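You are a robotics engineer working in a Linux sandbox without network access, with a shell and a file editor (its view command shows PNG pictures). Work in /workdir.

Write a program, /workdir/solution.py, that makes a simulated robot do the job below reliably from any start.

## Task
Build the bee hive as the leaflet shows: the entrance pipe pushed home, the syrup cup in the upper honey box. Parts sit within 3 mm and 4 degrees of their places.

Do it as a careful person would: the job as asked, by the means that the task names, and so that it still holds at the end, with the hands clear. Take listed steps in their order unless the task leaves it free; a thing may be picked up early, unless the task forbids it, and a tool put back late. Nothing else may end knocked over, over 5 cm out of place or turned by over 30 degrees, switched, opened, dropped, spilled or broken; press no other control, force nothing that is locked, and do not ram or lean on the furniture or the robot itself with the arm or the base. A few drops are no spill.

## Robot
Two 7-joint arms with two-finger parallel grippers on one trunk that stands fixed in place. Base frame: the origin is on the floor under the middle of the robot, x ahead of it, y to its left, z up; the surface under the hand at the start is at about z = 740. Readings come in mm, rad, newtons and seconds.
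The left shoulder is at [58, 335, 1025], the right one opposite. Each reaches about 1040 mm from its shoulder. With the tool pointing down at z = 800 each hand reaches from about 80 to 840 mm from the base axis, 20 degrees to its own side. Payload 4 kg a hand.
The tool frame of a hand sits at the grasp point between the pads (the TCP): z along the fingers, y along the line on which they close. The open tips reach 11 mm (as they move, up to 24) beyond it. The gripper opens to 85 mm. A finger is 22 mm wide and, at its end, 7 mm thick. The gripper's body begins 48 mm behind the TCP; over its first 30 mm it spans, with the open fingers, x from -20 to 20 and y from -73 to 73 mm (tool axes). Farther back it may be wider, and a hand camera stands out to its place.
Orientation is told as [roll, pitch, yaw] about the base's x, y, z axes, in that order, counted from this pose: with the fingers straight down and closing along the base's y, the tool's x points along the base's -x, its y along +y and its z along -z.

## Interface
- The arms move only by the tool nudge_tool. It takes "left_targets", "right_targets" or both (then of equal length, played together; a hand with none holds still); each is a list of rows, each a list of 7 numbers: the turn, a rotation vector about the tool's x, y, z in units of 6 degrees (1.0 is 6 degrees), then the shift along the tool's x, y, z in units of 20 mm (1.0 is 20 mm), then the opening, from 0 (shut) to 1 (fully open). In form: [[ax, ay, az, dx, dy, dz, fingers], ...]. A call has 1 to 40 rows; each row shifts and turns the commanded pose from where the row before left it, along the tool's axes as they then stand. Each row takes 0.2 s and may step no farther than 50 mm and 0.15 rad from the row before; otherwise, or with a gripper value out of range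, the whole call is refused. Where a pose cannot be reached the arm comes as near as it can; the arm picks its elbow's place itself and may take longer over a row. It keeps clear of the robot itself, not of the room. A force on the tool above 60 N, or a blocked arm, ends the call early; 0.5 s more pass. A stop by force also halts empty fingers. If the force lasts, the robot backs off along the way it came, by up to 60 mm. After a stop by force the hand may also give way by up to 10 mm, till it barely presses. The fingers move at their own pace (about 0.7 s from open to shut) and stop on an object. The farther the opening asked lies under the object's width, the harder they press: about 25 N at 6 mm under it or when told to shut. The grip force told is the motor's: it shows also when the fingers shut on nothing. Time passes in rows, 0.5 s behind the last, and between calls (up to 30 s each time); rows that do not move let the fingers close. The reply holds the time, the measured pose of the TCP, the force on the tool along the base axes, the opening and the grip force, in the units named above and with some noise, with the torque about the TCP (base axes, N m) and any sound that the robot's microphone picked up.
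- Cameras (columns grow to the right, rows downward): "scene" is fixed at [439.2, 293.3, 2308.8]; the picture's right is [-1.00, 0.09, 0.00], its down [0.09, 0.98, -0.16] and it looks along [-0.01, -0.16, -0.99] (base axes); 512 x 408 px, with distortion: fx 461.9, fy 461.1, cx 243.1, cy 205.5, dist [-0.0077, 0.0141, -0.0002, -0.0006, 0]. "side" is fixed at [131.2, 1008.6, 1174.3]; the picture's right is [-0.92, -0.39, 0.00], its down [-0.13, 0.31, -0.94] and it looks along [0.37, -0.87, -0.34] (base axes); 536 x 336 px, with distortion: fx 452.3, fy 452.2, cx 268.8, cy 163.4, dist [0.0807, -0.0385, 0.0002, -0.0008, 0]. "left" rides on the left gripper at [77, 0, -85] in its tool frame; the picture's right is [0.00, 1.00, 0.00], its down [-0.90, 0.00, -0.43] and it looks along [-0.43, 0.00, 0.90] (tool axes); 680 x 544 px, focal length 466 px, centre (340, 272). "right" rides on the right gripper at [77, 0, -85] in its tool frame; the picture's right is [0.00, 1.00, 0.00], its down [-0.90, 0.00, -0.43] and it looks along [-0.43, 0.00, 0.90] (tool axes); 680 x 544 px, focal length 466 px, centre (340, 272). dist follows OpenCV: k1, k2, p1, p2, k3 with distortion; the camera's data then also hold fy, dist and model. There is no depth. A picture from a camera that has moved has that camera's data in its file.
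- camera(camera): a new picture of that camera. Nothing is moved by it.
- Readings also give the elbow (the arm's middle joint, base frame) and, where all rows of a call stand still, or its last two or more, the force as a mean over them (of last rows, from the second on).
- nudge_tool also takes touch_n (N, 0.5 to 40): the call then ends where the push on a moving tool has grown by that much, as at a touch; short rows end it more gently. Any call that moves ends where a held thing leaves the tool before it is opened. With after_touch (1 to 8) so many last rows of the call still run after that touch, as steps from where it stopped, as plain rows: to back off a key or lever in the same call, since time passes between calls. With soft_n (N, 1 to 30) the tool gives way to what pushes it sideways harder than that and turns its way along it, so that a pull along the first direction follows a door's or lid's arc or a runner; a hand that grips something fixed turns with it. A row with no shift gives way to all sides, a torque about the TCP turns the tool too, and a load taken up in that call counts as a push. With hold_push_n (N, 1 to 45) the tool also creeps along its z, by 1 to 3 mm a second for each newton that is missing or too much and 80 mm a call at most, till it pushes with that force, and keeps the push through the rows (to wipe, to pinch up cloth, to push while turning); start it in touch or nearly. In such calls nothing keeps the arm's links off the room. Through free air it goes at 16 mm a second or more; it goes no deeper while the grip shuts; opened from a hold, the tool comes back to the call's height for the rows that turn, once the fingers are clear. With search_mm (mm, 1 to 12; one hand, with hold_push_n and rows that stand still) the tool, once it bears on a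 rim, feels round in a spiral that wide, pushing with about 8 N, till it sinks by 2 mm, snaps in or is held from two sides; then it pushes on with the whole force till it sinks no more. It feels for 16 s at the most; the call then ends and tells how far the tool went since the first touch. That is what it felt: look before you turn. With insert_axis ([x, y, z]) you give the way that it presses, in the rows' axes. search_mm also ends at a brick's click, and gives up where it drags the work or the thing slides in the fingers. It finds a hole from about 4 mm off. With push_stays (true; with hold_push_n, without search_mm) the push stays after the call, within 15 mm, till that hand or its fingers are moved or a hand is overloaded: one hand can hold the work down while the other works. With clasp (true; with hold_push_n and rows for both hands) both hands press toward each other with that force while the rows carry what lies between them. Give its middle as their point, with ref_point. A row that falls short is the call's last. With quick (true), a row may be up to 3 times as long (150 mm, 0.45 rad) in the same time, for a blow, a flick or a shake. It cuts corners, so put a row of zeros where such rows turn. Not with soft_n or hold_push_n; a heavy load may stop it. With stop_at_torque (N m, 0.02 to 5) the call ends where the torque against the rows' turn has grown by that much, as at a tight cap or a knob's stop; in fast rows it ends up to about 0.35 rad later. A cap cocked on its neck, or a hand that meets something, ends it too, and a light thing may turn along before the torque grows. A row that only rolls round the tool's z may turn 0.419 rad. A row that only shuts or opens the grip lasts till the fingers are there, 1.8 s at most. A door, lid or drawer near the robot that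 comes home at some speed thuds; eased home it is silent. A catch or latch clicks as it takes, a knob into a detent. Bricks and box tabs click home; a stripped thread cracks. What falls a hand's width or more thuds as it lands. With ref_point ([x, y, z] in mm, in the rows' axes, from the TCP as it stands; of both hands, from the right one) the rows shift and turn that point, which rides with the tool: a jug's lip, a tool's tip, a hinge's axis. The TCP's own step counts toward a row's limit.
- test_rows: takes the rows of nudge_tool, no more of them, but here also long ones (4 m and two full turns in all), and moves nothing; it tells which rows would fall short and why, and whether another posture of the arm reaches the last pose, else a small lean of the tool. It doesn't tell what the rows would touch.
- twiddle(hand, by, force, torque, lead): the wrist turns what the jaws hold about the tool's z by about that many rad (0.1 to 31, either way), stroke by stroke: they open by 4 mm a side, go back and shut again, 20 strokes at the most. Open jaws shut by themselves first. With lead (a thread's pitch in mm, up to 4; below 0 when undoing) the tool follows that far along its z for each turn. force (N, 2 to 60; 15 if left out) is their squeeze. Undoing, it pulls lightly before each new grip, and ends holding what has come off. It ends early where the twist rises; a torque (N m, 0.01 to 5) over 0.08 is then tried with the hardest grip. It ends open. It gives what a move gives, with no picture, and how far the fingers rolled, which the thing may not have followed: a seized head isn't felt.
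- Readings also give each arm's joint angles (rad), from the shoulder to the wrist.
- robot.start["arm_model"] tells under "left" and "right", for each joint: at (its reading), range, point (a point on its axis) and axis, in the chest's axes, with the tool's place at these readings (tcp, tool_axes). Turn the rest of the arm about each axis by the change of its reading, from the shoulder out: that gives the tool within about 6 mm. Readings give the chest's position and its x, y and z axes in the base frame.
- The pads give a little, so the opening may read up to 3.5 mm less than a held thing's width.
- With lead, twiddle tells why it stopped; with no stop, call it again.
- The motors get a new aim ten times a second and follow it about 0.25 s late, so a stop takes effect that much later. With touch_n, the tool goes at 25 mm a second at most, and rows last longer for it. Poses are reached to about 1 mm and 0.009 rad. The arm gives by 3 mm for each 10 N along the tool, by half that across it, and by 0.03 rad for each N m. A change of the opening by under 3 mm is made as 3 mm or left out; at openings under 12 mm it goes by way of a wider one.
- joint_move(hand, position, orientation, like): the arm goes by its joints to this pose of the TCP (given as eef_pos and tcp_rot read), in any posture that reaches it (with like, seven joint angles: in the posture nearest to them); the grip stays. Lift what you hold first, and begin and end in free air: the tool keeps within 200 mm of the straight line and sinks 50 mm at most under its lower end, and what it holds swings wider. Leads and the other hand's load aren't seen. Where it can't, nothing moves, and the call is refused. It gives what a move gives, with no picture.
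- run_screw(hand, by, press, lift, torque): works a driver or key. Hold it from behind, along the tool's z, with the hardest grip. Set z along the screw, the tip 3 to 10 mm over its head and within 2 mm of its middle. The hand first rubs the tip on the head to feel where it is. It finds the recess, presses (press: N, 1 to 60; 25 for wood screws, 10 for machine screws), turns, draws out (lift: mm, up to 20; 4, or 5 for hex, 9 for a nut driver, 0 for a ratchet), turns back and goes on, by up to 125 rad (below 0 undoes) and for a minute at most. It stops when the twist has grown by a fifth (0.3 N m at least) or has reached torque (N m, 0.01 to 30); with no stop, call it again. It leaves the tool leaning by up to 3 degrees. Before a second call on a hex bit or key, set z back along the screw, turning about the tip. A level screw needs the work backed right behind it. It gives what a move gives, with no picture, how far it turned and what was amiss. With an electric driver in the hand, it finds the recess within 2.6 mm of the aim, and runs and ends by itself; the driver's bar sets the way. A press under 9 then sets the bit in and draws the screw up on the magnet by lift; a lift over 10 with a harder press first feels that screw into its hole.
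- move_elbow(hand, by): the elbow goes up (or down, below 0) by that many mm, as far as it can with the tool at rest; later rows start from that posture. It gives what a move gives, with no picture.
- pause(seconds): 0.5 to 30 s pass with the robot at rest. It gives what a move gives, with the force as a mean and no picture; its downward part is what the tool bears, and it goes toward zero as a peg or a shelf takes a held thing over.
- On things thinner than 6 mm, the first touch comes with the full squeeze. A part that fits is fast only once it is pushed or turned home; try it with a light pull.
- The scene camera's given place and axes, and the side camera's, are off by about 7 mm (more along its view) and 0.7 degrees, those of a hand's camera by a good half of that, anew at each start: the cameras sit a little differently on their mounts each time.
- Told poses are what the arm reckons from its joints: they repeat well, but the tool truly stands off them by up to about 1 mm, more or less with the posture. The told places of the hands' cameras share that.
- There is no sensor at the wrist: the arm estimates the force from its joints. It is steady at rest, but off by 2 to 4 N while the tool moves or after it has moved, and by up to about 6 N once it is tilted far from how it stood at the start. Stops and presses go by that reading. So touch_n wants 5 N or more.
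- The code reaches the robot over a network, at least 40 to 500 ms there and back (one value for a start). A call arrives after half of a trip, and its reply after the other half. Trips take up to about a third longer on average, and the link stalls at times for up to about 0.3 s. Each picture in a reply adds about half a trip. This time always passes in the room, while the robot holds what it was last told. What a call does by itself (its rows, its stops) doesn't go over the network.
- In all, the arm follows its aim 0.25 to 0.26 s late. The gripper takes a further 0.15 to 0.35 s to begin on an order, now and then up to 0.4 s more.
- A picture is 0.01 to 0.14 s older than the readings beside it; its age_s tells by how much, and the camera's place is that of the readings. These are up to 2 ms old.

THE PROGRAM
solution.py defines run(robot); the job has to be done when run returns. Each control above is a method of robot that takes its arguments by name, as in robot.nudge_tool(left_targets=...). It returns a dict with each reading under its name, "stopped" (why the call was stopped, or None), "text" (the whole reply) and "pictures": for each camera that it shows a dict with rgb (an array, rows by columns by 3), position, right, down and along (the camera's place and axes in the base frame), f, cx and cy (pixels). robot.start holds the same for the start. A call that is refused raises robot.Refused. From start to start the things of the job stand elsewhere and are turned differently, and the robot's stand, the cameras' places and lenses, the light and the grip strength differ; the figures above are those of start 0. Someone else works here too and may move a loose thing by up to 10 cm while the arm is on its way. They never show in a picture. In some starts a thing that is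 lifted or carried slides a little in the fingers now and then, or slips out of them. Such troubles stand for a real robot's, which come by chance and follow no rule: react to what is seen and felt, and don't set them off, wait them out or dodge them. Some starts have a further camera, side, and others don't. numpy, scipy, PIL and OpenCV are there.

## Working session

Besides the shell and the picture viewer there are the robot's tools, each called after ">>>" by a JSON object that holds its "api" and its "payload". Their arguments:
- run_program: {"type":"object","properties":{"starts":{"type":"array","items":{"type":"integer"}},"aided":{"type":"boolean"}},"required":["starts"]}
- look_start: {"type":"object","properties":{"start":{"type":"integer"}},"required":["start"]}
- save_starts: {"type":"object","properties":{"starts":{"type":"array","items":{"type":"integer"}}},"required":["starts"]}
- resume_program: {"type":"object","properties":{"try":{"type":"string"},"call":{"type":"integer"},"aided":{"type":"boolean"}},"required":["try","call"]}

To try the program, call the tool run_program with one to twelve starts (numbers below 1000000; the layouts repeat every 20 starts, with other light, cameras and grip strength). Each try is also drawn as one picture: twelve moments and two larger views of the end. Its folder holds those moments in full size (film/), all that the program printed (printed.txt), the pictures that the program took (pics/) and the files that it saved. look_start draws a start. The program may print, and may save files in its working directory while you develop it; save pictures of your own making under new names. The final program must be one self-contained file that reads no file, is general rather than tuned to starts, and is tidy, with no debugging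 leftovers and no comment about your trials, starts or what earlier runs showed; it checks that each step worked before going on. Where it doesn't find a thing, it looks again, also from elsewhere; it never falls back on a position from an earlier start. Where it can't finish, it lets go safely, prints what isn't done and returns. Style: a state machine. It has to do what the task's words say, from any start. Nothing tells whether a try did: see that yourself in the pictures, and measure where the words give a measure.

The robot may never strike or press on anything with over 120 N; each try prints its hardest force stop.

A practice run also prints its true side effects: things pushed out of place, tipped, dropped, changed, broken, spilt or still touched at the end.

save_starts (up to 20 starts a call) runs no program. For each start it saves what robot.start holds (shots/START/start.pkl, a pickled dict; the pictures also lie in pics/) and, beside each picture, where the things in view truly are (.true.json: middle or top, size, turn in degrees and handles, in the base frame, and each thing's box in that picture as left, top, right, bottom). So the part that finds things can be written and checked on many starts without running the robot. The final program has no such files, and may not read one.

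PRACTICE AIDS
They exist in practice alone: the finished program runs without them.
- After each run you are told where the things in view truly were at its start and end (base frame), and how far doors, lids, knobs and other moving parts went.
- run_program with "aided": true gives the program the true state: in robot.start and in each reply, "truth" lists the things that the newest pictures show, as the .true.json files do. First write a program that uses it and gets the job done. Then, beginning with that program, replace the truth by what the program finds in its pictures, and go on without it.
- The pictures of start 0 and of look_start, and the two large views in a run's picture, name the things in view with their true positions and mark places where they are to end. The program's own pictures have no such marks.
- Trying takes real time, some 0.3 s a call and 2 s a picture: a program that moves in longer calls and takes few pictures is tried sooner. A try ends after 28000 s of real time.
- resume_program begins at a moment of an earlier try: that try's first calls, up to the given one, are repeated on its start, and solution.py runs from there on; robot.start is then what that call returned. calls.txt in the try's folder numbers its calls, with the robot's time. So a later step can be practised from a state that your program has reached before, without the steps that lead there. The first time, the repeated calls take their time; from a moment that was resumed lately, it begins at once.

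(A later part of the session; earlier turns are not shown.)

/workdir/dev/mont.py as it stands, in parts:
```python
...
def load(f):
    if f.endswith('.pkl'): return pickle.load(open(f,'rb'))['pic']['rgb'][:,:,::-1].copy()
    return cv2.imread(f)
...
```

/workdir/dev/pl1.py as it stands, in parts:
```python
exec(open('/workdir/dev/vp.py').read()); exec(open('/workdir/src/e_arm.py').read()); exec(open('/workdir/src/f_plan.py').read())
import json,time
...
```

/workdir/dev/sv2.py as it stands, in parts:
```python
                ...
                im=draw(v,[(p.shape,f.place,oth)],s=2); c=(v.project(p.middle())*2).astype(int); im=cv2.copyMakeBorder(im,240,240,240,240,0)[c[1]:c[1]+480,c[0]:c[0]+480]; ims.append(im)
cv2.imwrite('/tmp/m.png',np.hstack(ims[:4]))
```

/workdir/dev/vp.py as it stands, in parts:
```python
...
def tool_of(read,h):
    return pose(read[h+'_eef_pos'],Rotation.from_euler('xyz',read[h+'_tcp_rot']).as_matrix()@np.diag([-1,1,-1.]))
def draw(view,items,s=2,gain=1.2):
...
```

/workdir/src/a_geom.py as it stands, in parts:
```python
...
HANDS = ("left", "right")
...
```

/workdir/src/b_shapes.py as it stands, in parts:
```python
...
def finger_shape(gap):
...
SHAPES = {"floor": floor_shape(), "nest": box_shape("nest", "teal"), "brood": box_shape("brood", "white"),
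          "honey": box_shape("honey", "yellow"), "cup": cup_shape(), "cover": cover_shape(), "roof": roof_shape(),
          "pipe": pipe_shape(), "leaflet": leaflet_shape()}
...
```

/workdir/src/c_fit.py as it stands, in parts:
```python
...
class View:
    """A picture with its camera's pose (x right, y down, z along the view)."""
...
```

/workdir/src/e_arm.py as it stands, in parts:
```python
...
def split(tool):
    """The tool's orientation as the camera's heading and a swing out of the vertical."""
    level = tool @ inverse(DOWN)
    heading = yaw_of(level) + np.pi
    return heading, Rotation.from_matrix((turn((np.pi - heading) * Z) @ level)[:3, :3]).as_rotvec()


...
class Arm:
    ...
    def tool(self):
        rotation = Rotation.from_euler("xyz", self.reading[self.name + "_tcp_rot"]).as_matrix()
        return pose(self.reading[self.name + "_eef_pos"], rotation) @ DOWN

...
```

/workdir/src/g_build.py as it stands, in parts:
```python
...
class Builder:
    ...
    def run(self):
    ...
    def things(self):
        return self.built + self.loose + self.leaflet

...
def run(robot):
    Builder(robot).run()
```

```bash
cd /workdir; cat src/a_geom.py src/b_shapes.py src/c_fit.py
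```

```text
"""Builds the bee hive as its leaflet shows.

Lengths are in mm and angles in rad. A pose is a 4 x 4 matrix. A part's frame has its origin in the
middle of its underside, z up and y toward the back of the hive, where the pegs are.
"""
import collections
import contextlib
import functools
import itertools

import cv2
import numpy as np
from scipy import ndimage, optimize
from scipy.spatial import ConvexHull
from scipy.spatial.transform import Rotation

DEG, QUARTER = np.pi / 180, np.pi / 2
X, Y, Z = np.eye(3)
TABLE_Z = 740.0
HANDS = ("left", "right")
BOXES = ("nest", "brood", "honey")

HEIGHT = {"floor": 22.0, "nest": 49.2, "brood": 39.0, "honey": 31.1, "cover": 3.1, "cup": 23.8, "roof": 63.6,
          "pipe": 23.7}
HALF, WALL, INNER = 65.1, 56.0, 47.05       # from a box's middle to a wall's outside, middle and inside
PLATE, RING_HEIGHT, PEG_HEIGHT = 3.1, 9.1, 13.3
ENTRANCE_Z, PIPE_TIP = 23.5, 36.0
PLAIN, PEG, KEY = range(3)                  # edges: plain, telling back from front, telling the kind


# ---------------------------------------------------------------- poses

def pose(position=(0, 0, 0), rotation=np.eye(3)):
    matrix = np.eye(4)
    matrix[:3, :3], matrix[:3, 3] = rotation, position
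    return matrix


def shift(x=0.0, y=0.0, z=0.0):
    return pose((x, y, z))


def turn(vector):
    return pose(rotation=cv2.Rodrigues(np.array(vector, float))[0])


def upright(x, y, z, yaw):
    return shift(x, y, z) @ turn(yaw * Z)


def inverse(matrix):
    return pose(-matrix[:3, :3].T @ matrix[:3, 3], matrix[:3, :3].T)


def carry(matrix, points):
    return np.asarray(points, float) @ matrix[:3, :3].T + matrix[:3, 3]


def nudged(matrix, step):
    """The pose shifted by step[:3] and turned by step[3:], both in its own axes."""
    return matrix @ pose(step[:3]) @ turn(step[3:])


def step_between(first, second):
    """The step for which nudged(first, step) is second."""
    change = inverse(first) @ second
    return np.concatenate([change[:3, 3], Rotation.from_matrix(change[:3, :3]).as_rotvec()])


def yaw_of(matrix):
    return np.arctan2(matrix[1, 0] - matrix[0, 1], matrix[0, 0] + matrix[1, 1])


def tilt_of(matrix):
    return np.arccos(np.clip(matrix[2, 2], -1, 1))


def levelled(matrix):
    return upright(*matrix[:3, 3], yaw_of(matrix))


def angle_between(first, second):
    return np.arccos(np.clip((np.sum(first[:3, :3] * second[:3, :3]) - 1) / 2, -1, 1))


def wrap(angle):
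    return (angle + np.pi) % (2 * np.pi) - np.pi


def unit(vectors):
    return vectors / np.maximum(np.linalg.norm(vectors, axis=-1, keepdims=True), 1e-9)


def norm(vector):
    return float(np.linalg.norm(vector))


# ---------------------------------------------------------------- shapes

class Shape:
    """A rigid thing: convex solids that hide and collide, edges to be found, and coloured spots."""

    def __init__(self):
        self.solids, self.edge_rows, self.spots, self.colours = [], [], np.zeros((0, 3)), []

    def solid(self, corners):
        hull = ConvexHull(np.asarray(corners, float))
        planes = np.unique(np.round(hull.equations, 5), axis=0)
        self.solids.append((planes[:, :3], -planes[:, 3], hull.points[hull.vertices]))

    def block(self, xs, ys, zs):
        self.solid(list(itertools.product(xs, ys, zs)))

    def rod(self, start, end, radius, sides=10):
        ring = circle(np.subtract(end, start), radius, sides)[0]
        self.solid(np.vstack([start + ring, end + ring]))

    def edge(self, start, end, radius=0.0, facing=(0, 0, 0), tag=PLAIN, pitch=4.0, margin=2.0, count=None):
        """A straight edge, or with a radius the outline of a rod or of a rounding that faces one way."""
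        start, end = np.array(start, float), np.array(end, float)
        length, along = norm(end - start), unit(end - start)
        facing = unit(np.array(facing, float))
        for distance in np.linspace(margin, length - margin, count or max(2, int(length / pitch))):
            for side in ((radius, -radius) if radius else (0.0,)):
                self.edge_rows.append([*(start + distance * along), *along, side, *facing, tag])

    def loop(self, corners, **options):
        for start, end in zip(corners, np.roll(corners, -1, axis=0)):
            self.edge(start, end, **options)

    def round_edge(self, middle, axis, radius, count, tag=PLAIN):
        for offset, along in zip(*circle(axis, radius, count)):
            self.edge_rows.append([*(np.array(middle) + offset), *along, 0, 0, 0, 0, tag])

    def rounded_block(self, xs, ys, zs, radius, pitch=4.0, frame=np.eye(4)):
        low, high = np.array([xs, ys, zs], float).T
        self.solid(carry(frame, list(itertools.product(*zip(low + 0.45 * radius, high - 0.45 * radius)))))
        for axis in range(3):
            for signs in itertools.product((-1, 1), repeat=2):
                facing = np.insert(np.array(signs, float), axis, 0)
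                start = np.where(facing > 0, high - radius, low + radius)
                end = np.where(facing == 0, high - radius, start)
                self.edge(*carry(frame, [start, end]), radius, frame[:3, :3] @ facing, pitch=pitch, margin=1.0)

    def paint(self, colour, points):
        self.spots = np.vstack([self.spots, points])
        self.colours += [colour] * len(points)

    def done(self, pitch=9.0):
        """Adds the skin: points along the solids' edges, by which clearances are judged."""
        self.edges = np.array(self.edge_rows).reshape(-1, 11)
        skin = []
        for normals, offsets, corners in self.solids:
            on_face = np.abs(corners @ normals.T - offsets) < 0.02
            for i, j in itertools.combinations(range(len(corners)), 2):
                if (on_face[i] & on_face[j]).sum() >= 2:
                    skin += list(np.linspace(corners[i], corners[j], int(norm(corners[i] - corners[j]) / pitch) + 2))
        self.skin = np.unique(np.round(skin, 1), axis=0)
        self.radius = np.linalg.norm(self.skin, axis=1).max()
        return self


def circle(axis, radius, count):
    """Offsets and tangents of points round an axis."""
    axis = unit(np.array(axis, float))
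    first = unit(np.cross(axis, X if abs(axis[0]) < 0.9 else Y))
    angles = (np.arange(count)[:, None] + 0.5) * 2 * np.pi / count
    offsets = np.cos(angles) * first + np.sin(angles) * np.cross(axis, first)
    return radius * offsets, np.cross(axis, offsets)


def square(half, z):
    return np.array([(-half, -half, z), (half, -half, z), (half, half, z), (-half, half, z)], float)


def grid(xs, ys, zs):
    return np.array(list(itertools.product(xs, ys, zs)), float)


def on_all_sides(points):
    return np.vstack([carry(turn(k * QUARTER * Z), points) for k in range(4)])


def add_pegs(shape, top):
    for x in (-WALL, WALL):
        shape.rod((x, WALL, top), (x, WALL, top + PEG_HEIGHT - 2), 2.7, 6)
        shape.edge((x, WALL, top), (x, WALL, top + PEG_HEIGHT - 3), 3.0, tag=PEG, margin=1.5, count=3)
        shape.round_edge((x, WALL, top + PEG_HEIGHT), Z, 1.8, 6, tag=PEG)


def floor_shape():
    shape, top = Shape(), HEIGHT["floor"]
    shape.rounded_block((-64.8, 64.8), (-100.2, 64.8), (0, top), 2.7)
    shape.edge_rows = [row for row in shape.edge_rows if row[9] >= 0]       # the lower edges are lost in shadow
    shape.paint("cedar", grid(np.linspace(-52, 52, 6), np.linspace(-88, 44, 7), [top]))
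    add_pegs(shape, top)
    return shape.done()


def box_shape(kind, colour):
    shape, top = Shape(), HEIGHT[kind]
    for side in (-1, 1):
        shape.block((-HALF, HALF), (side * INNER, side * HALF), (0, top))
        shape.block((side * INNER, side * HALF), (-HALF, HALF), (0, top))
    for half, z in ((HALF, top), (INNER, top), (HALF, 0)):
        shape.loop(square(half, z))
    for corner in square(HALF, 0):
        shape.edge(corner, corner + top * Z)
    add_pegs(shape, top)
    shape.paint("cedar", on_all_sides(grid(np.linspace(-44, 44, 6), [WALL], [top])))
    shape.paint(colour, on_all_sides(grid((-50, -34, -18, 18, 34, 50), [HALF], (0.35 * top, 0.65 * top))))
    if kind == "nest":
        shape.loop(square(INNER, 0))
        for y in (-HALF, -INNER):
            shape.round_edge((0, y, ENTRANCE_Z), Y, 7.35, 12, tag=PEG)
    elif kind == "brood":
        shape.loop(square(INNER, PLATE))
        shape.loop(square(25.0, PLATE), tag=KEY)
    else:
        shape.block((-INNER, INNER), (-INNER, INNER), (0, PLATE))
        for radius in (17.8, 20.6):
            shape.round_edge((0, 0, RING_HEIGHT), Z, radius, 24, tag=KEY)
    return shape.done()


def cup_shape():
    shape, top = Shape(), HEIGHT["cup"]
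    shape.rod((0, 0, 0), (0, 0, top), 16.8, 16)
    shape.edge((0, 0, 0), (0, 0, top), 17.0, count=6)
    for radius, z in ((17.0, top), (14.3, top), (17.0, 0)):
        shape.round_edge((0, 0, z), Z, radius, 32)
    for radius, z in ((15.6, top), (17.0, 8), (17.0, 16)):
        shape.paint("red", circle(Z, radius, 12)[0] + z * Z)
    return shape.done()


def cover_shape():
    shape = Shape()
    shape.block((-65, 65), (-65, 65), (0, PLATE))
    shape.loop(square(65.0, PLATE))
    for x in (-WALL, WALL):
        shape.round_edge((x, WALL, PLATE), Z, 3.7, 12, tag=PEG)
    shape.rod((0, 0, PLATE), (0, 0, 19.5), 10.4, 16)
    shape.edge((0, 0, PLATE), (0, 0, 18), 10.7, tag=KEY, count=4)
    shape.round_edge((0, 0, PLATE), Z, 10.7, 20, tag=KEY)
    shape.paint("blue", circle(Z, 5, 12)[0] + 20 * Z)
    return shape.done()


def roof_shape():
    shape = Shape()
    shape.solid([(x, y, z) for y in (-65, 65) for x, z in ((-65, 0), (65, 0), (-65, 20), (65, 20), (0, 45))])
    for flip in (0, np.pi):
        slope = turn(flip * Z) @ shift(z=49.7) @ turn(18.9 * DEG * Y)
        shape.rounded_block((-0.5, 85), (-77.9, 77.9), (-5.8, 0), 0.6, frame=slope)
        shape.paint("red", carry(slope, grid((25, 50, 75), np.linspace(-66, 66, 6), [0])))
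    shape.rounded_block((-9, 9), (-70, 70), (40, HEIGHT["roof"]), 2.4)
    return shape.done()


def pipe_shape():
    shape, middle = Shape(), HEIGHT["pipe"] / 2
    shape.rounded_block((-middle, middle), (-10.85, 10.85), (0, 2 * middle), 1.5, pitch=2.0)
    shape.rod((0, 10.85, middle), (0, PIPE_TIP - 1, middle), 6.7, 12)
    shape.edge((0, 10.85, middle), (0, PIPE_TIP - 3, middle), 6.95, tag=KEY, count=10)
    for y, radius, count in ((PIPE_TIP, 5.0, 12), (10.85, 6.95, 12), (-10.85, 4.0, 16)):
        shape.round_edge((0, y, middle), Y, radius, count, tag=KEY)
    for k in range(4):
        face = shift(z=middle) @ turn(k * QUARTER * Y)
        shape.paint("orange", carry(face, grid((-7, 0, 7), (-6, 0, 6), [middle])))
    return shape.done()


def leaflet_shape():
    """A card that stands like a tent; its frame lies in the middle of its front foot."""
    shape = Shape()
    shape.solid([(x, y, z) for x in (-210, 210) for y, z in ((0, 0), (152, 265), (195, 0))])
    shape.loop([(-210, 0, 0), (210, 0, 0), (210, 152, 265), (-210, 152, 265)], pitch=8.0)
    return shape.done(pitch=40.0)


def finger_reach(gap):
    """How far the finger tips stand beyond the TCP."""
    return 57.15 * np.sqrt(1 - (gap / 114.3 - 0.096) ** 2) - 32.6


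@functools.lru_cache(maxsize=None)
def finger_shape(gap):
    shape, tip, face = Shape(), finger_reach(gap), gap / 2
    for side in (-1, 1):
        shape.block((-11, 11), (side * face, side * (face + 7.5)), (tip - 38, tip))
        shape.solid([(x, side * y, z) for x in (-8.5, 8.5) for y, z in
                     ((face + 5, tip), (face + 12.5, tip), (face + 22, tip - 38), (face + 5, tip - 38))])
        shape.solid([(x, side * y, z) for x in (-20, 20) for y, z in
                     ((face + 5, tip - 37), (face + 34, tip - 37), (min(face + 62, 75), -60), (70, -90), (0, -90), (0, -60))])
    return shape.done(pitch=6.0)


def wrist_shape():
    """The gripper's housing, the hand camera and the last link."""
    shape = Shape()
    shape.rod((0, 0, -78), (0, 0, -360), 55.0)
    shape.block((30, 105), (-45, 45), (-130, -62))
    return shape.done(pitch=14.0)


SHAPES = {"floor": floor_shape(), "nest": box_shape("nest", "teal"), "brood": box_shape("brood", "white"),
          "honey": box_shape("honey", "yellow"), "cup": cup_shape(), "cover": cover_shape(), "roof": roof_shape(),
          "pipe": pipe_shape(), "leaflet": leaflet_shape()}
WRIST = wrist_shape()


class Part:
    """A thing on the table, with where it is believed to be."""

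    def __init__(self, kind, place):
        self.kind, self.shape, self.place, self.sure = kind, SHAPES[kind], place, True

    def middle(self):
        return middle_of(self.kind, self.place)


def middle_of(kind, place):
    return carry(place, (0, -17.7 if kind == "floor" else 0, HEIGHT[kind] / 2))


def bodies_of(parts):
    return [(part.shape, part.place) for part in parts]


# ---------------------------------------------------------------- pictures

# Limits on a colour's tint against the table's: weights of red and of yellow, the sums for "not" and for "fully".
COLOURS = {"cedar": ((1, -0.45, 0.03, 0.08), (1, 0, 0.32, 0.22)),
           "red": ((1, -1.5, 0.25, 0.45), (1, 0, 0.12, 0.25)),
           "orange": ((1, 0, 0.18, 0.3), (1, -1.5, 0.55, 0.35)),
           "blue": ((0, 1, -0.42, -0.55), (1, 0, -0.2, -0.3)),
           "teal": ((1, 0, -0.1, -0.2), (1, -1, -0.06, -0.16)),
           "yellow": ((0, 1, 0.15, 0.3), (1, 0, 0.28, 0.2)),
           "white": ((0, 1, -0.05, -0.1), (1, -1, -0.06, 0.0), (1, 0, 0.01, -0.03))}


class View:
    """A picture with its camera's pose (x right, y down, z along the view)."""

    def __init__(self, picture, hand, mount=np.zeros(6), hiders=(), table_tint=None):
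        axes = np.array([picture["right"], picture["down"], picture["along"]], float).T
        self.told = pose(picture["position"], Rotation.from_matrix(axes).as_matrix())
        self.hand, self.camera, self.hiders = hand, nudged(self.told, mount), list(hiders)
        self.focus, self.middle = picture["f"], np.array([picture["cx"], picture["cy"]]) - 0.5
        rgb = np.asarray(picture["rgb"], np.float32)
        self.size = np.array(rgb.shape[1::-1])
        opponent = np.array([[1 / 3, 1 / 3, 1 / 3], [1.2, -1.2, 0], [0.3, 0.6, -0.9]], np.float32)
        self.channels = cv2.GaussianBlur(rgb, (0, 0), 0.7) @ opponent.T
        self.tints = -np.diff(np.log(cv2.GaussianBlur(rgb, (0, 0), 1.0) + 8), axis=-1)
        self.table_tint = self.wood_tint() if table_tint is None else table_tint

    def wood_tint(self):
        """The commonest brownish tint (log of red over green, and of green over blue)."""
        tints = self.tints[::4, ::4].reshape(-1, 2)
        counts, reds, yellows = np.histogram2d(*tints.T, bins=60, range=((0.05, 0.65), (0.2, 0.8)))
        i, j = np.unravel_index(ndimage.gaussian_filter(counts, 1.5).argmax(), counts.shape)
        return np.array([reds[i], yellows[j]], np.float32) + 0.005

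    def colour(self, name):
        """How much each pixel has the named colour, from 0 to 1."""
        red, yellow = np.moveaxis(self.tints - self.table_tint, -1, 0)
        share = np.float32(1)
        for of_red, of_yellow, none, full in COLOURS[name]:
            share = share * np.clip((of_red * red + of_yellow * yellow - none) / (full - none), 0, 1)
        return share * (self.channels[..., 0] > 45) if name == "white" else share

    def project(self, points):
        local = carry(inverse(self.camera), points)
        return local[..., :2] / np.maximum(local[..., 2:], 1e-3) * self.focus + self.middle

    def shows(self, points, bodies=(), border=3):
        """Which points lie in the picture with none of the (shape, pose) bodies in front."""
        pixels = self.project(points)
        shown = ((pixels >= border) & (pixels < self.size - 1 - border)).all(-1)
        shown[shown] = ~hidden(points[shown], self.camera[:3, 3], list(bodies) + self.hiders)
        return shown


def hidden(points, eye, bodies, skin=0.12):
    """Which points have a solid between them and the eye."""
    blocked = np.zeros(len(points), bool)
    for shape, place in bodies:
        back = inverse(place)
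        starts = carry(back, points)
        rays = carry(back, eye) - starts
        for normals, offsets, _ in shape.solids:
            room, rate = offsets - skin - starts @ normals.T, rays @ normals.T
            limit = room / np.where(np.abs(rate) < 1e-9, 1e-9, rate)
            enter = np.where(rate < -1e-9, limit, 0).max(1, initial=0)
            leave = np.where(rate >= -1e-9, limit, 1).min(1, initial=1)
            blocked |= enter < leave
    return blocked


def sample(image, pixels):
    flat = np.asarray(pixels, np.float32).reshape(pixels.shape[0], -1, 2)
    values = cv2.remap(image, flat, None, cv2.INTER_LINEAR, borderMode=cv2.BORDER_REPLICATE)
    return values.reshape(pixels.shape[:-1] + image.shape[2:])


class Outline:
    """The edge points of a shape that a view should show, and how they move with the shape's pose."""

    def __init__(self, view, shape, place, others=(), keep=None):
        rows = shape.edges
        spine, along, radius, facing = rows[:, :3], rows[:, 3:6], rows[:, 6:7], rows[:, 7:10]
        eye = carry(inverse(place), view.camera[:3, 3])
        across = unit(np.cross(along, eye - spine))
        crease = (radius[:, 0] > 0) & ((np.cross(across, along) * facing).sum(1) > 0.76)
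        local = spine + radius * np.where(crease[:, None], facing, across)
        if keep is None:
            keep = ~facing.any(1) | crease | ((np.sign(radius) * across * facing).sum(1) > 0.68)
            keep[keep] = view.shows(carry(place, local[keep]), [(shape, place), *others])
        self.keep, self.local, self.tags, self.soft = keep, local[keep], rows[keep, 10], crease[keep]
        self.pixels = view.project(carry(place, self.local))
        slopes = np.stack([view.project(carry(place, self.local + 0.1 * axis)) - self.pixels
                           for axis in np.eye(3)], -1) / 0.1
        self.tangents = unit(np.einsum("nij,nj->ni", slopes, along[keep]))
        self.normals = self.tangents[:, ::-1] * (1, -1)
        by_shift = np.einsum("ni,nij->nj", self.normals, slopes)
        self.jacobian = np.hstack([by_shift, np.cross(self.local, by_shift)])
        self.view = view

    def profiles(self, reach):
        """Edge strength across each point, in half pixels from -reach to reach."""
        steps = np.arange(-2 * reach - 1, 2 * reach + 2) / 2
        line = self.pixels[:, None] + steps[:, None] * self.normals[:, None]
        width = np.where(self.tags == PEG, 0.5, 1.5)[:, None, None] * self.tangents[:, None]
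        colours = sum(sample(self.view.channels, line + k * width) for k in (-1, 0, 1)) / 3
        level = ndimage.uniform_filter1d(colours[..., 0], 13, axis=1, mode="nearest")[:, 1:-1] + 25
        return np.linalg.norm(colours[:, 2:] - colours[:, :-2], axis=-1) / level

    def crowding(self):
        """Low weight for points on a soft crease or with another edge of the shape right beside them."""
        gaps = self.pixels[None] - self.pixels[:, None]
        sideways = np.abs((gaps * self.normals[:, None]).sum(-1))
        lengthways = np.abs((gaps * self.tangents[:, None]).sum(-1))
        parallel = np.abs(self.tangents @ self.tangents.T) > 0.95
        apart = np.linalg.norm(self.local[None] - self.local[:, None], axis=-1) > 12
        return np.where((parallel & apart & (sideways < 3) & (lengthways < 5)).any(1), 0.15, 1 - 0.6 * self.soft)

    def matches(self, reach):
        """The offset of the best nearby edge from each point, and how clear that edge is (0 to 1)."""
        strength = self.profiles(reach + 1)
        before, here, after = strength[:, :-2], strength[:, 1:-1], strength[:, 2:]
        offsets = (np.arange(here.shape[1]) - (here.shape[1] - 1) / 2) / 2
        worth = np.where((here >= before) & (here > after), here, 0) * np.exp(-(offsets / reach) ** 2)
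        best = np.arange(len(worth)), worth.argmax(1)
        bend = np.minimum(before[best] - 2 * here[best] + after[best], -1e-6)
        offset = offsets[best[1]] + np.clip((before[best] - after[best]) / (4 * bend), -0.25, 0.25)
        return offset, np.where(worth[best] > 0, clearness(here[best]), 0)


def clearness(strength):
    return strength ** 2 / (strength ** 2 + 0.03 ** 2)


class Fit:
    """A shape's pose as fitted to a picture, with the share of its edges that were found."""

    def __init__(self, place, support=0.0, count=0, information=np.zeros((6, 6)), tag_support=(0, 0, 0)):
        self.place, self.support, self.count = place, support, count
        self.information, self.tag_support, self.quality = information, tag_support, 0.0


def coarse_step(outline, directions):
    """The mix of the given pose steps (each from -1 to 1) that lays the outline on the most edges."""
    moves = outline.jacobian @ directions.T
    spans = np.percentile(np.abs(moves), 90, axis=0)
    reach = int(min(60, np.abs(moves).sum(1).max() + 2))
    coarseness = max(1.5, (np.prod(2 * spans + 1) / 6000) ** (1 / len(spans)))
    worth = clearness(outline.profiles(reach) / 2)
    worth = ndimage.gaussian_filter1d(worth, 0.8 * coarseness, axis=1)
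    grid = np.array(list(itertools.product(
        *[np.linspace(-1, 1, 2 * int(np.ceil(span / coarseness)) + 1) for span in spans])), np.float32)
    columns = np.clip(np.rint(2 * (grid @ moves.T.astype(np.float32) + reach)), 0, 4 * reach).astype(np.int32)
    scores = worth[np.arange(len(moves)), columns] @ outline.crowding()
    return grid[np.argmax(scores * (1 - 0.02 * (grid ** 2).sum(1)))] @ directions


def fit_shape(view, shape, start, spread, search=None, others=()):
    """Fits a shape's edges to the picture.

    spread holds the expected error of the start pose (six values, or six rows of pose steps);
    search holds the pose steps over which a coarse search is made first.
    """
    spread = np.diag(spread) if np.ndim(spread) == 1 else spread
    prior = np.linalg.inv(spread.T @ spread)
    place, outline = start, Outline(view, shape, start, others)
    if len(outline.pixels) < 12:
        return Fit(start)
    if search is not None:
        place = nudged(place, coarse_step(outline, search))
    keep = None
    for reach, fresh in ((4, True), (3, False), (3, False), (2, True), (2, False), (2, False)):
        outline = Outline(view, shape, place, others, None if fresh else keep)
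        if len(outline.pixels) < 12:
            return Fit(start)
        if fresh:
            keep, crowding = outline.keep, outline.crowding()
        offset, clear = outline.matches(reach)
        step, anchor = np.zeros(6), prior @ step_between(place, start)
        for _ in range(4):
            miss = offset - outline.jacobian @ step
            weight = crowding * clear / (1 + (miss / (0.3 * reach)) ** 2) ** 2
            information = outline.jacobian.T * weight @ outline.jacobian
            step = np.linalg.solve(information + prior, outline.jacobian.T @ (weight * offset) + anchor)
        place = nudged(place, step)
    found = clear * np.exp(-0.5 * (miss / 0.8) ** 2)
    by_tag = [found[outline.tags == tag].sum() / max(4, (outline.tags == tag).sum()) for tag in range(3)]
    return Fit(place, np.average(found, weights=crowding), len(found), information, by_tag)
```

```bash
cd /workdir; cat src/e_arm.py src/f_plan.py; cat dev/vp.py; cat dev/mont.py
```

```text
# ---------------------------------------------------------------- arms

DOWN = turn(np.pi * Y)
OPEN = 85.0
UPPER_ARM, FOREARM, WRIST_TO_TCP = 420.8, 314.3, 309.5
CAMERA_AT, SIGHT = np.array([77.0, 0, -85.0]), np.array([-np.sin(16 * DEG), 0, np.cos(16 * DEG)])


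class Setback(Exception):
    """A step did not go as planned."""


def tool_pose(position, heading, lean=0.0):
    """A tool that points down with its camera toward heading, its wrist leaning away from the camera."""
    return upright(*position, heading + np.pi) @ turn(lean * Y) @ DOWN


def viewing_pose(target, distance, heading, lean):
    """A tool pose that has the target in the part of the picture that the fingers leave free."""
    return tool_pose(target, heading, lean) @ shift(*-(CAMERA_AT + distance * SIGHT))


def raised(matrix, height):
    return shift(z=height) @ matrix


def split(tool):
    """The tool's orientation as the camera's heading and a swing out of the vertical."""
    level = tool @ inverse(DOWN)
    heading = yaw_of(level) + np.pi
    return heading, Rotation.from_matrix((turn((np.pi - heading) * Z) @ level)[:3, :3]).as_rotvec()


def between(start, end, pitch=40.0, long_way=False):
    """Tool poses from start (left out) to end, along a straight line."""
    (heading, swing), (end_heading, end_swing) = split(start), split(end)
    roll = wrap(end_heading - heading)
    roll -= 2 * np.pi * np.sign(roll) * long_way
    first, last = start[:3, 3], end[:3, 3]
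    count = int(np.ceil(max(norm(last - first) / pitch, (abs(roll) + norm(end_swing - swing)) / 0.13, 1)))
    return [upright(*(first + k * (last - first)), heading + k * roll + np.pi)
            @ turn(swing + k * (end_swing - swing)) @ DOWN for k in np.arange(1, count + 1) / count]


def hand_skin(opening):
    return np.vstack([finger_shape(round(opening)).skin, WRIST.skin])


class Arm:
    """One arm with its gripper and hand camera. aim is the pose that it was last told to take."""

    def __init__(self, robot, reading, name):
        self.robot, self.reading, self.name, self.side = robot, reading, name, 1 if name == "left" else -1
        chest = pose(reading["chest position"], np.array(reading["chest axes"]).T)
        self.shoulder = carry(chest, reading["arm_model"][name]["point"][1])
        self.aim, self.opening, self.bias = self.tool(), OPEN, np.zeros(6)
        self.mount, self.table_tint = np.zeros(6), None
        self.rest = tool_pose((330, self.side * 430, TABLE_Z + 350), self.side * 20 * DEG)

    def call(self, control, **arguments):
        reply = getattr(self.robot, control)(**arguments)
        self.reading.update(reply)
        DBG.reply(self, control, reply)  #dbg
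        return reply

    def tool(self):
        rotation = Rotation.from_euler("xyz", self.reading[self.name + "_tcp_rot"]).as_matrix()
        return pose(self.reading[self.name + "_eef_pos"], rotation) @ DOWN

    def gap(self):
        return float(self.reading[self.name + "_finger_gap"])

    def force(self):
        return np.array(self.reading[self.name + "_force"], float)

    def fingers(self):
        return finger_shape(int(np.clip(round(self.gap()), 0, OPEN))), self.tool()

    def look(self, hiders=()):
        picture = self.call("camera", camera=self.name)["pictures"][self.name]
        return View(picture, self.name, self.mount, [self.fingers(), *hiders], self.table_tint)

    def posture(self, tool):
        """The elbow, the wrist, the wrist's bend and its roll with the elbow up and a little outward."""
        wrist = tool[:3, 3] - WRIST_TO_TCP * tool[:3, 2]
        span, along = norm(wrist - self.shoulder), unit(wrist - self.shoulder)
        up = unit(Z - along[2] * along)
        out = 0.96 * up + 0.28 * self.side * unit(np.array([-along[1], along[0], 0]))
        ahead = np.clip((UPPER_ARM ** 2 - FOREARM ** 2 + span ** 2) / (2 * span), -UPPER_ARM, UPPER_ARM)
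        elbow = self.shoulder + ahead * along + np.sqrt(UPPER_ARM ** 2 - ahead ** 2) * out
        forearm = unit(wrist - elbow) @ tool[:3, :3]
        return elbow, wrist, np.arccos(forearm[2]), np.arctan2(forearm[1], forearm[0])

    def strain(self, tool):
        """How near the pose brings the arm to its limits: 0 is easy, over 1 is out of reach."""
        _, wrist, bend, roll = self.posture(tool)
        span = norm(wrist - self.shoulder)
        return max(0, (span - 640) / 80, (360 - span) / 80, (bend - 1.7) / 0.25, (0.55 - bend) / 0.3,
                   (abs(roll) - 2.2) / 0.6)

    def balls(self, tool):
        """Middles and radii of balls that cover the hand and the forearm."""
        elbow, wrist, _, _ = self.posture(tool)
        hand = carry(tool, [(0, 0, 0), (0, 35, -50), (0, -35, -50), (70, 0, -95)])
        links = np.vstack([np.linspace(carry(tool, -95 * Z), wrist, 6), np.linspace(wrist, elbow, 7)])
        return np.vstack([hand, links]), np.array([32, 40, 40, 42] + [50] * len(links))

    def distance(self, tool, other, other_tool):
        """The room between this arm and the other one."""
        (mine, my_radii), (theirs, their_radii) = self.balls(tool), other.balls(other_tool)
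        return (np.linalg.norm(mine[:, None] - theirs, axis=-1) - my_radii[:, None] - their_radii).min()

    def way(self, start, end, pitch=40.0):
        """Poses from start to end, rolling the way round that keeps the wrist off its stop."""
        poses = between(start, end, pitch)
        if len(poses) > 3 and np.abs(np.unwrap([self.posture(tool)[3] for tool in [start] + poses])).max() > np.pi:
            return between(start, end, pitch, long_way=True)
        return poses

    def route(self, start, end, skin, bodies, lowest):
        """Poses that go up, across and down, keeping the skin (tool frame) over the bodies and over lowest."""
        poses, heights = [start] + self.way(start, end, 25.0), []
        for tool in poses:
            points = carry(tool, skin)
            needed = np.maximum(surface(points, bodies, 18.0) + 20, lowest)
            heights.append(tool[2, 3] + max(0, (needed - points[:, 2]).max()))
        inner = np.array(heights)
        inner[1:-1] = ndimage.maximum_filter1d(inner, 3)[1:-1]
        steps = np.abs(np.arange(len(poses))[:, None] - np.arange(len(poses)))
        heights = np.maximum((inner - 25.0 * steps).max(1), np.minimum(np.maximum.accumulate(inner),
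                                                                       np.maximum.accumulate(inner[::-1])[::-1]))
        return [raised(tool, height - tool[2, 3]) for tool, height in zip(poses, heights)] + [end]

    def rows(self, poses):
        return [[*map(float, step[3:] / (6 * DEG)), *map(float, step[:3] / 20), self.opening / OPEN]
                for step in map(step_between, [self.aim] + poses[:-1], poses)]

    def play(self, poses, **options):
        """Runs through the poses and comes to rest; returns why the arm stopped early, or None."""
        poses = poses + poses[-1:]
        for first in range(0, len(poses), 40):
            batch = poses[first:first + 40]
            stopped = self.call("nudge_tool", **{self.name + "_targets": self.rows(batch)}, **options)["stopped"]
            self.aim = self.tool() if stopped or "hold_push_n" in options else batch[-1]
            if stopped:
                return stopped
        return None

    def move(self, *waypoints, pitch=40.0, **options):
        poses = [self.aim]
        for waypoint in waypoints:
            if norm(step_between(poses[-1], waypoint)) > 1e-3:
                poses += between(poses[-1], waypoint, pitch)
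        return self.play(poses[1:] or poses, **options)

    def go(self, *waypoints, pitch=40.0):
        """Moves through free air and makes sure that the hand arrived."""
        for points in (waypoints, waypoints[-1:]):
            stopped = self.move(*points, pitch=pitch)
            if stopped:
                raise Setback(f"the {self.name} hand was stopped: {stopped}")
            self.bias, miss = np.zeros(6), step_between(self.tool(), self.aim)
            if norm(miss[:3]) < 5 and norm(miss[3:]) < 0.03:
                return
            self.aim = self.tool()
        raise Setback(f"the {self.name} hand falls short of its place")

    def creep(self, goal, touch, learn=True):
        """Moves slowly, ending at a touch, and learns by how much the arm stands off its aim."""
        stopped = self.move(nudged(goal, self.bias), pitch=4.0, touch_n=touch)
        if learn and not stopped:
            self.bias = self.bias + 0.7 * step_between(self.tool(), goal)
        return stopped

    def set_fingers(self, opening):
        if opening != self.opening:
            self.opening = float(opening)
            self.play([self.aim])

    def unwind(self):
        """Goes to the place of rest by the joints, into the posture with the elbow up."""
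        _, wrist, bend, roll = self.posture(self.rest)
        bearing = np.arctan2(*(wrist - self.shoulder)[1::-1])
        angles = Rotation.from_matrix((self.rest @ inverse(DOWN))[:3, :3]).as_euler("xyz")
        self.call("joint_move", hand=self.name, position=self.rest[:3, 3].tolist(), orientation=angles.tolist(),
                  like=[float(q) for q in (-self.side * bearing - 0.2, 0.3, -0.3, 1.6, 0.1, bend, -self.side * roll)])
        self.aim = self.tool()


# ---------------------------------------------------------------- choosing grips

# kind: the width between the pads, and the lowest height on the part that the finger tips may take
GRIPS = {"nest": (18.1, 25.0), "brood": (18.1, 16.0), "honey": (18.1, 8.5), "cup": (34.0, 9.0), "cover": (21.4, 5.0),
         "roof": (18.1, 48.5), "pipe": (24.0, 3.0)}
PIPE_RUN = 33.0             # from where the pipe hangs before the hole to where it is home
HOVER = 45.0
Plan = collections.namedtuple("Plan", "cost arm take grip swung seat hold")


def opening_for(kind):
    return GRIPS[kind][0] + 16


@functools.lru_cache(maxsize=None)
def grips(kind):
    """The ways to hold a part: the tool's pose in the part's frame when taking it and once held, and a cost.

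    The two differ where the hand leans sideways to reach farther: the part then swings into line with the pads.
    """
    width, lowest = GRIPS[kind]
    top = 20.0 if kind == "cover" else HEIGHT[kind]
    if kind in BOXES:
        spots = [(carry(turn(k * QUARTER * Z), WALL * Y)[:2], (k + flip) * QUARTER, cost)
                 for k, cost in enumerate((0, 0.15, 0.35, 0.15)) for flip in (0, 2)]
    elif kind == "roof":
        spots = [((0, 0), QUARTER, 0), ((0, 0), -QUARTER, 0)]
    elif kind == "pipe":
        spots = [((0, y), side * QUARTER, 0.15 * (1 + side) + cost) for side in (-1, 1) for y, cost in ((-4, 0), (-11, 1))]
    else:
        spots = [((0, 0), heading, 0) for heading in np.arange(16) * np.pi / 8]
    result = []
    for (spot, heading, cost), lean in itertools.product(spots, np.arange(-20, 41, 10) * DEG):
        middle = (lowest + top) / 2
        to_tip = (middle - lowest - 11 * abs(np.sin(lean))) / np.cos(lean)
        grip = tool_pose((*spot, middle), heading, lean) @ shift(z=to_tip - finger_reach(width))
        pads = shift(z=finger_reach(width) - to_tip)
        for swing in np.array((0, -5, 5, -10, 10) if kind in ("roof", "pipe") else (0,)) * DEG:
            take = grip @ pads @ turn(swing * X) @ inverse(pads)
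            result.append((take, grip, cost + 2.0 * lean ** 2 + 7.0 * abs(swing)))
    return result


def clear(points, bodies, margin):
    return (points[:, 2] > surface(points, bodies, margin) + min(margin, 4) / 2).all()


def crowding(kind, place, grip, others, table_z, beside=()):
    """The cost of taking or leaving a part there from above: nothing with room to spare, endless with none.

    The fingers are meant to come close to the part itself and to the bodies beside.
    """
    points = carry(place @ grip, hand_skin(opening_for(kind)))
    if points[:, 2].min() < table_z + 1.0 or not clear(points, [(SHAPES[kind], place), *beside], 1.5):
        return np.inf
    if not clear(points, [body for body in others if body[0] is SHAPES["leaflet"]], 12.0):
        return np.inf
    return next((cost for margin, cost in ((14.0, 0.0), (7.0, 0.3), (3.0, 1.0)) if clear(points, others, margin)),
                np.inf)


class Planner:
    """Chooses the hand and the grip that can both take a part and set it down."""

    def __init__(self, arms, table_z, tops):
        self.arms, self.table_z, self.failed = arms, table_z, []
        self.table = ConvexHull(tops[:, :2]).equations

    def other(self, arm):
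        return self.arms[arm is self.arms[0]]

    def effort(self, arm, tool, lift=70):
        strain = max(arm.strain(tool), arm.strain(raised(tool, lift)) if lift else 0)
        return strain ** 2 + max(0, -arm.side * tool[1, 3] / 400) ** 2 if strain < 1 else np.inf

    def passable(self, arm, kind, grip, start, end, others):
        skin = np.vstack([hand_skin(GRIPS[kind][0]), carry(inverse(grip), SHAPES[kind].skin)])
        route, other = arm.route(start, end, skin, others, self.table_z + 80), self.other(arm)
        return all(arm.strain(tool) < 1.15 and arm.distance(tool, other, other.rest) > 15 for tool in route)

    def holds(self, arm, tools, nest, others):
        """The cheapest (cost, grip) by which the other hand can hold the nest box while this one takes the poses."""
        holder, best = self.other(arm), (np.inf, None)
        for _, grip, cost in grips("nest"):
            tool = nest @ grip
            cost = cost / 4 + self.effort(holder, tool) / 2
            if cost < best[0]:
                room = min(holder.distance(tool, arm, pose_) for pose_ in tools)
                cost += max(0, 1 - room / 60) if room > 12 else np.inf
            if cost < best[0]:
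                best = min(best, (cost + crowding("nest", nest, grip, others, self.table_z), grip), key=lambda b: b[0])
        return best

    def plan(self, kind, place, seats, others, nest=None, limit=np.inf, favourite=None):
        """The cheapest plan to bring a part to one of the seats, or None. With nest, it slides into that box."""
        options, best = [], None
        apart = [body for body in others if body[1] is not nest]
        beside = [body for body in others if body[1] is nest]
        for arm, (take, grip, cost) in itertools.product(self.arms, grips(kind)):
            cost += self.effort(arm, place @ take) + 0.4 * sum(arm is a and take is t for a, t in self.failed)
            cost += 0.5 * (favourite not in (None, arm))
            if cost < limit:
                options += [(cost + self.effort(arm, seat @ grip), arm, take, grip, seat) for seat in seats]
        for cost, arm, take, grip, seat in sorted(options, key=lambda option: option[0]):
            if cost >= limit:
                break
            entry, hold = seat if nest is None else seat @ shift(y=-PIPE_RUN), None
            cost += crowding(kind, place, take, apart, self.table_z, beside)
            if cost < limit:
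                cost += max(crowding(kind, end, grip, apart, self.table_z, beside) for end in (seat, entry))
            if cost < limit and nest is not None:
                if not clear(carry(entry, SHAPES[kind].skin), apart, 2.0):
                    continue
                extra, hold = self.holds(arm, [seat @ grip, raised(entry @ grip, 100)], nest, apart)
                cost += min(extra, 6.0)
            if cost < limit and self.passable(arm, kind, grip, place @ take, entry @ grip, others):
                limit, best = cost, Plan(cost, arm, take, grip, not np.allclose(take, grip), seat, hold)
        return best

    def confirmed(self, plan, place, entry):
        """Whether the robot agrees that the hand reaches all along the plan."""
        arm, take, end = plan.arm, place @ plan.take, entry @ plan.grip
        corners = [arm.aim, raised(take, HOVER), take, raised(take, HOVER), raised(end, HOVER), end]
        poses = [arm.aim]
        for start, goal in zip(corners, corners[1:]):
            poses += arm.way(start, goal, 100.0)[::-4][::-1]
        reply = arm.robot.test_rows(**{arm.name + "_targets": arm.rows(poses[1:41])})
        if "fall short" in reply["text"]: DBG.log(reply["text"][:300])  #dbg
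        return "fall short" not in reply["text"]

    def free_places(self, kind, others, toward):
        """Poses on the table with room all round, the nearest to a point first."""
        corners = SHAPES[kind].skin[:, :2]
        low, high = corners.min(0), corners.max(0)
        footprint = grid(np.linspace(low[0], high[0], 7), np.linspace(low[1], high[1], 7), [0])
        spots = grid(np.arange(240, 840, 30), np.arange(-540, 541, 30), [self.table_z])
        used = []
        for spot in sorted(spots, key=lambda spot: norm(spot[:2] - toward)):
            if all(norm(spot - other) > 70 for other in used):
                places = [upright(*spot, yaw) for yaw in np.arange(8) * np.pi / 4]
                places = [place for place, points in ((place, carry(place, footprint)) for place in places)
                          if (points[:, :2] @ self.table[:, :2].T + self.table[:, 2] < 0).all()
                          and np.isinf(surface(points, others, 25.0)).all()]
                if places:
                    used.append(spot)
                    yield places

    def stopover(self, kind, place, seats, others, nest=None, limit=np.inf, favourite=None):
        """The cheapest plan to set the part down where a second grip can take it on to its seat, or None."""
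        best = None
        for places in itertools.islice(self.free_places(kind, others, (440, seats[0][1, 3] / 2)), 8):
            for spot in places[:1 if kind == "cup" else None]:
                onward = self.plan(kind, spot, seats, others, nest, limit)
                first = onward and self.plan(kind, place, places if kind == "cup" else [spot], others, None,
                                             limit - onward.cost, favourite)
                if first:
                    limit = first.cost + onward.cost
                    best = first._replace(cost=limit)
        return best


import pickle,glob,sys
from scipy.spatial import ConvexHull
exec(open('/workdir/src/a_geom.py').read()); exec(open('/workdir/src/b_shapes.py').read()); exec(open('/workdir/src/c_fit.py').read()); exec(open('/workdir/src/d_find.py').read())
KIND={'hive floor':'floor','nest box':'nest','brood box':'brood','honey box':'honey','syrup cup':'cup','inner cover':'cover','hive roof':'roof','entrance pipe':'pipe'}
def true_pose(t):
    k=KIND[t['name']]; T=upright(t['centre'][0],t['centre'][1],740 if t['foot_top_z'][0]<742 else t['foot_top_z'][0],t['yaw']*DEG)
    if k=='floor': T=T@shift(0,17.5,0)
    if k=='pipe': T=T@shift(0,-12.5,0)
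    return k,T
def tool_of(read,h):
    return pose(read[h+'_eef_pos'],Rotation.from_euler('xyz',read[h+'_tcp_rot']).as_matrix()@np.diag([-1,1,-1.]))
def draw(view,items,s=2,gain=1.2):
    im=cv2.resize(np.clip(view.rgb[:,:,::-1]*gain,0,255).astype(np.uint8),None,fx=s,fy=s,interpolation=cv2.INTER_CUBIC)
    for sh,T,others in items:
        o=Outline(view,sh,T,others)
        if len(o.pixels)==0: continue
        off,cl=o.matches(2)
        for p,f,c in zip(o.pixels,off,cl):
            cv2.circle(im,tuple(int(round(v)) for v in (p+0.5)*s-0.5),1,(0,255,0) if abs(f)<1 and c>0.3 else (255,0,255),-1)
    return im
def draw_solids(im,view,sh,T,s=1):
    for n,d,c in sh.solids:
        w=carry(T,c); px=view.project(w)
        if (carry(inverse(view.camera),w)[:,2]>1).all():
            cv2.polylines(im,[cv2.convexHull(((px+0.5)*s).astype(np.int32))],True,(255,255,0),1)

def load_run(d,pat='p*_sv.pkl'):
    truth=[true_pose(t) for t in pickle.load(open(d+'/truth0.pkl','rb')) if t['name'] in KIND]
    views=[]
    for f in sorted(glob.glob(d+'/'+pat)):
        p=pickle.load(open(f,'rb')); v=View(p['pic'],p['hand']); v.rgb=p['pic']['rgb']; v.file=f; v.truth=p['truth']
        if p['hand']: v.hiders=[(finger_shape(round(p['read'][p['hand']+'_finger_gap'])),tool_of(p['read'],p['hand']))]
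        views.append(v)
    return truth,views
RUNS=sorted(glob.glob('/workdir/runs/009_start*')+glob.glob('/workdir/runs/010_start*'),key=lambda s:int(s.split('start')[-1]))
import sys,pickle,cv2,numpy as np
def load(f):
    if f.endswith('.pkl'): return pickle.load(open(f,'rb'))['pic']['rgb'][:,:,::-1].copy()
    return cv2.imread(f)
def mont(ims,cols,out):
    h=max(i.shape[0] for i in ims); w=max(i.shape[1] for i in ims)
    ims=[cv2.copyMakeBorder(i,0,h-i.shape[0],0,w-i.shape[1],0) for i in ims]
    while len(ims)%cols: ims.append(ims[0]*0)
    cv2.imwrite(out,np.vstack([np.hstack(ims[r:r+cols]) for r in range(0,len(ims),cols)]))
if __name__=='__main__':
    out,cols=sys.argv[1],int(sys.argv[2]); ims=[]
    for f in sys.argv[3:]:
        im=load(f); im=np.clip(im*1.3,0,255).astype(np.uint8); cv2.putText(im,f.split('/')[-1][:-4],(5,18),0,0.6,(0,255,0),1); ims.append(im)
    mont(ims,cols,out)
```

```bash
cd /workdir; cat > dev/vv.py <<'EOF'
exec(open('/workdir/dev/vp.py').read())
import os
def loadv(f):
    p=pickle.load(open(f,'rb')); pic=dict(p['pic']); pic['rgb']=cv2.imdecode(np.frombuffer(pic['rgb'],np.uint8),1)
    v=View(pic,p['hand'],table_tint=p['tint']); v.camera=p['camera']; v.rgb=pic['rgb']; v.p=p; v.file=f
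    v.tool=tool_of(p['read'],p['hand'])
    v.hiders=[(finger_shape(int(np.clip(round(p['read'][h+'_finger_gap']),0,85))),tool_of(p['read'],h)) for h in HANDS]
    v.things=[]
    for k,T,cur,built in p['things']:
        if cur and p['held'] is not None and 'held' in f: T=v.tool@p['held']
        v.things.append((k,T,cur,built))
    return v
def vfile(run,n): return glob.glob(f'/workdir/runs/{run}/v{n:03d}_*.pkl')[0]
def mont(ims,cols,out):
    h=max(i.shape[0] for i in ims); w=max(i.shape[1] for i in ims)
    ims=[cv2.copyMakeBorder(i,0,h-i.shape[0],0,w-i.shape[1],0) for i in ims]
    while len(ims)%cols: ims.append(ims[0]*0)
    cv2.imwrite(out,np.vstack([np.hstack(ims[r:r+cols]) for r in range(0,len(ims),cols)]))
if __name__=='__main__' and len(sys.argv)>2 and sys.argv[0].endswith('vv.py'):
    ims=[]; run=sys.argv[1]
    over=not any(a=='raw' for a in sys.argv)
    for a in sys.argv[2:]:
        if a=='raw': continue
        if ':' in a: run,a=a.split(':')
        v=loadv(vfile(run,int(a))); B=[(SHAPES[k],T) for k,T,_,_ in v.things]
        im=draw(v,[(s,T,[b for b in B if b[1] is not T]) for s,T in B] if over else [],s=1,gain=1.3)
        cv2.putText(im,run[4:]+' '+os.path.basename(v.file)[:-4],(5,18),0,0.6,(0,255,0),1); ims.append(im)
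    mont(ims,min(len(ims),2 if len(ims)<=4 else 3),'/tmp/m.png')
EOF
export OMP_NUM_THREADS=1; python3 dev/vv.py 011_start0 16 23 28 32 raw
```

```text
(no output)
```

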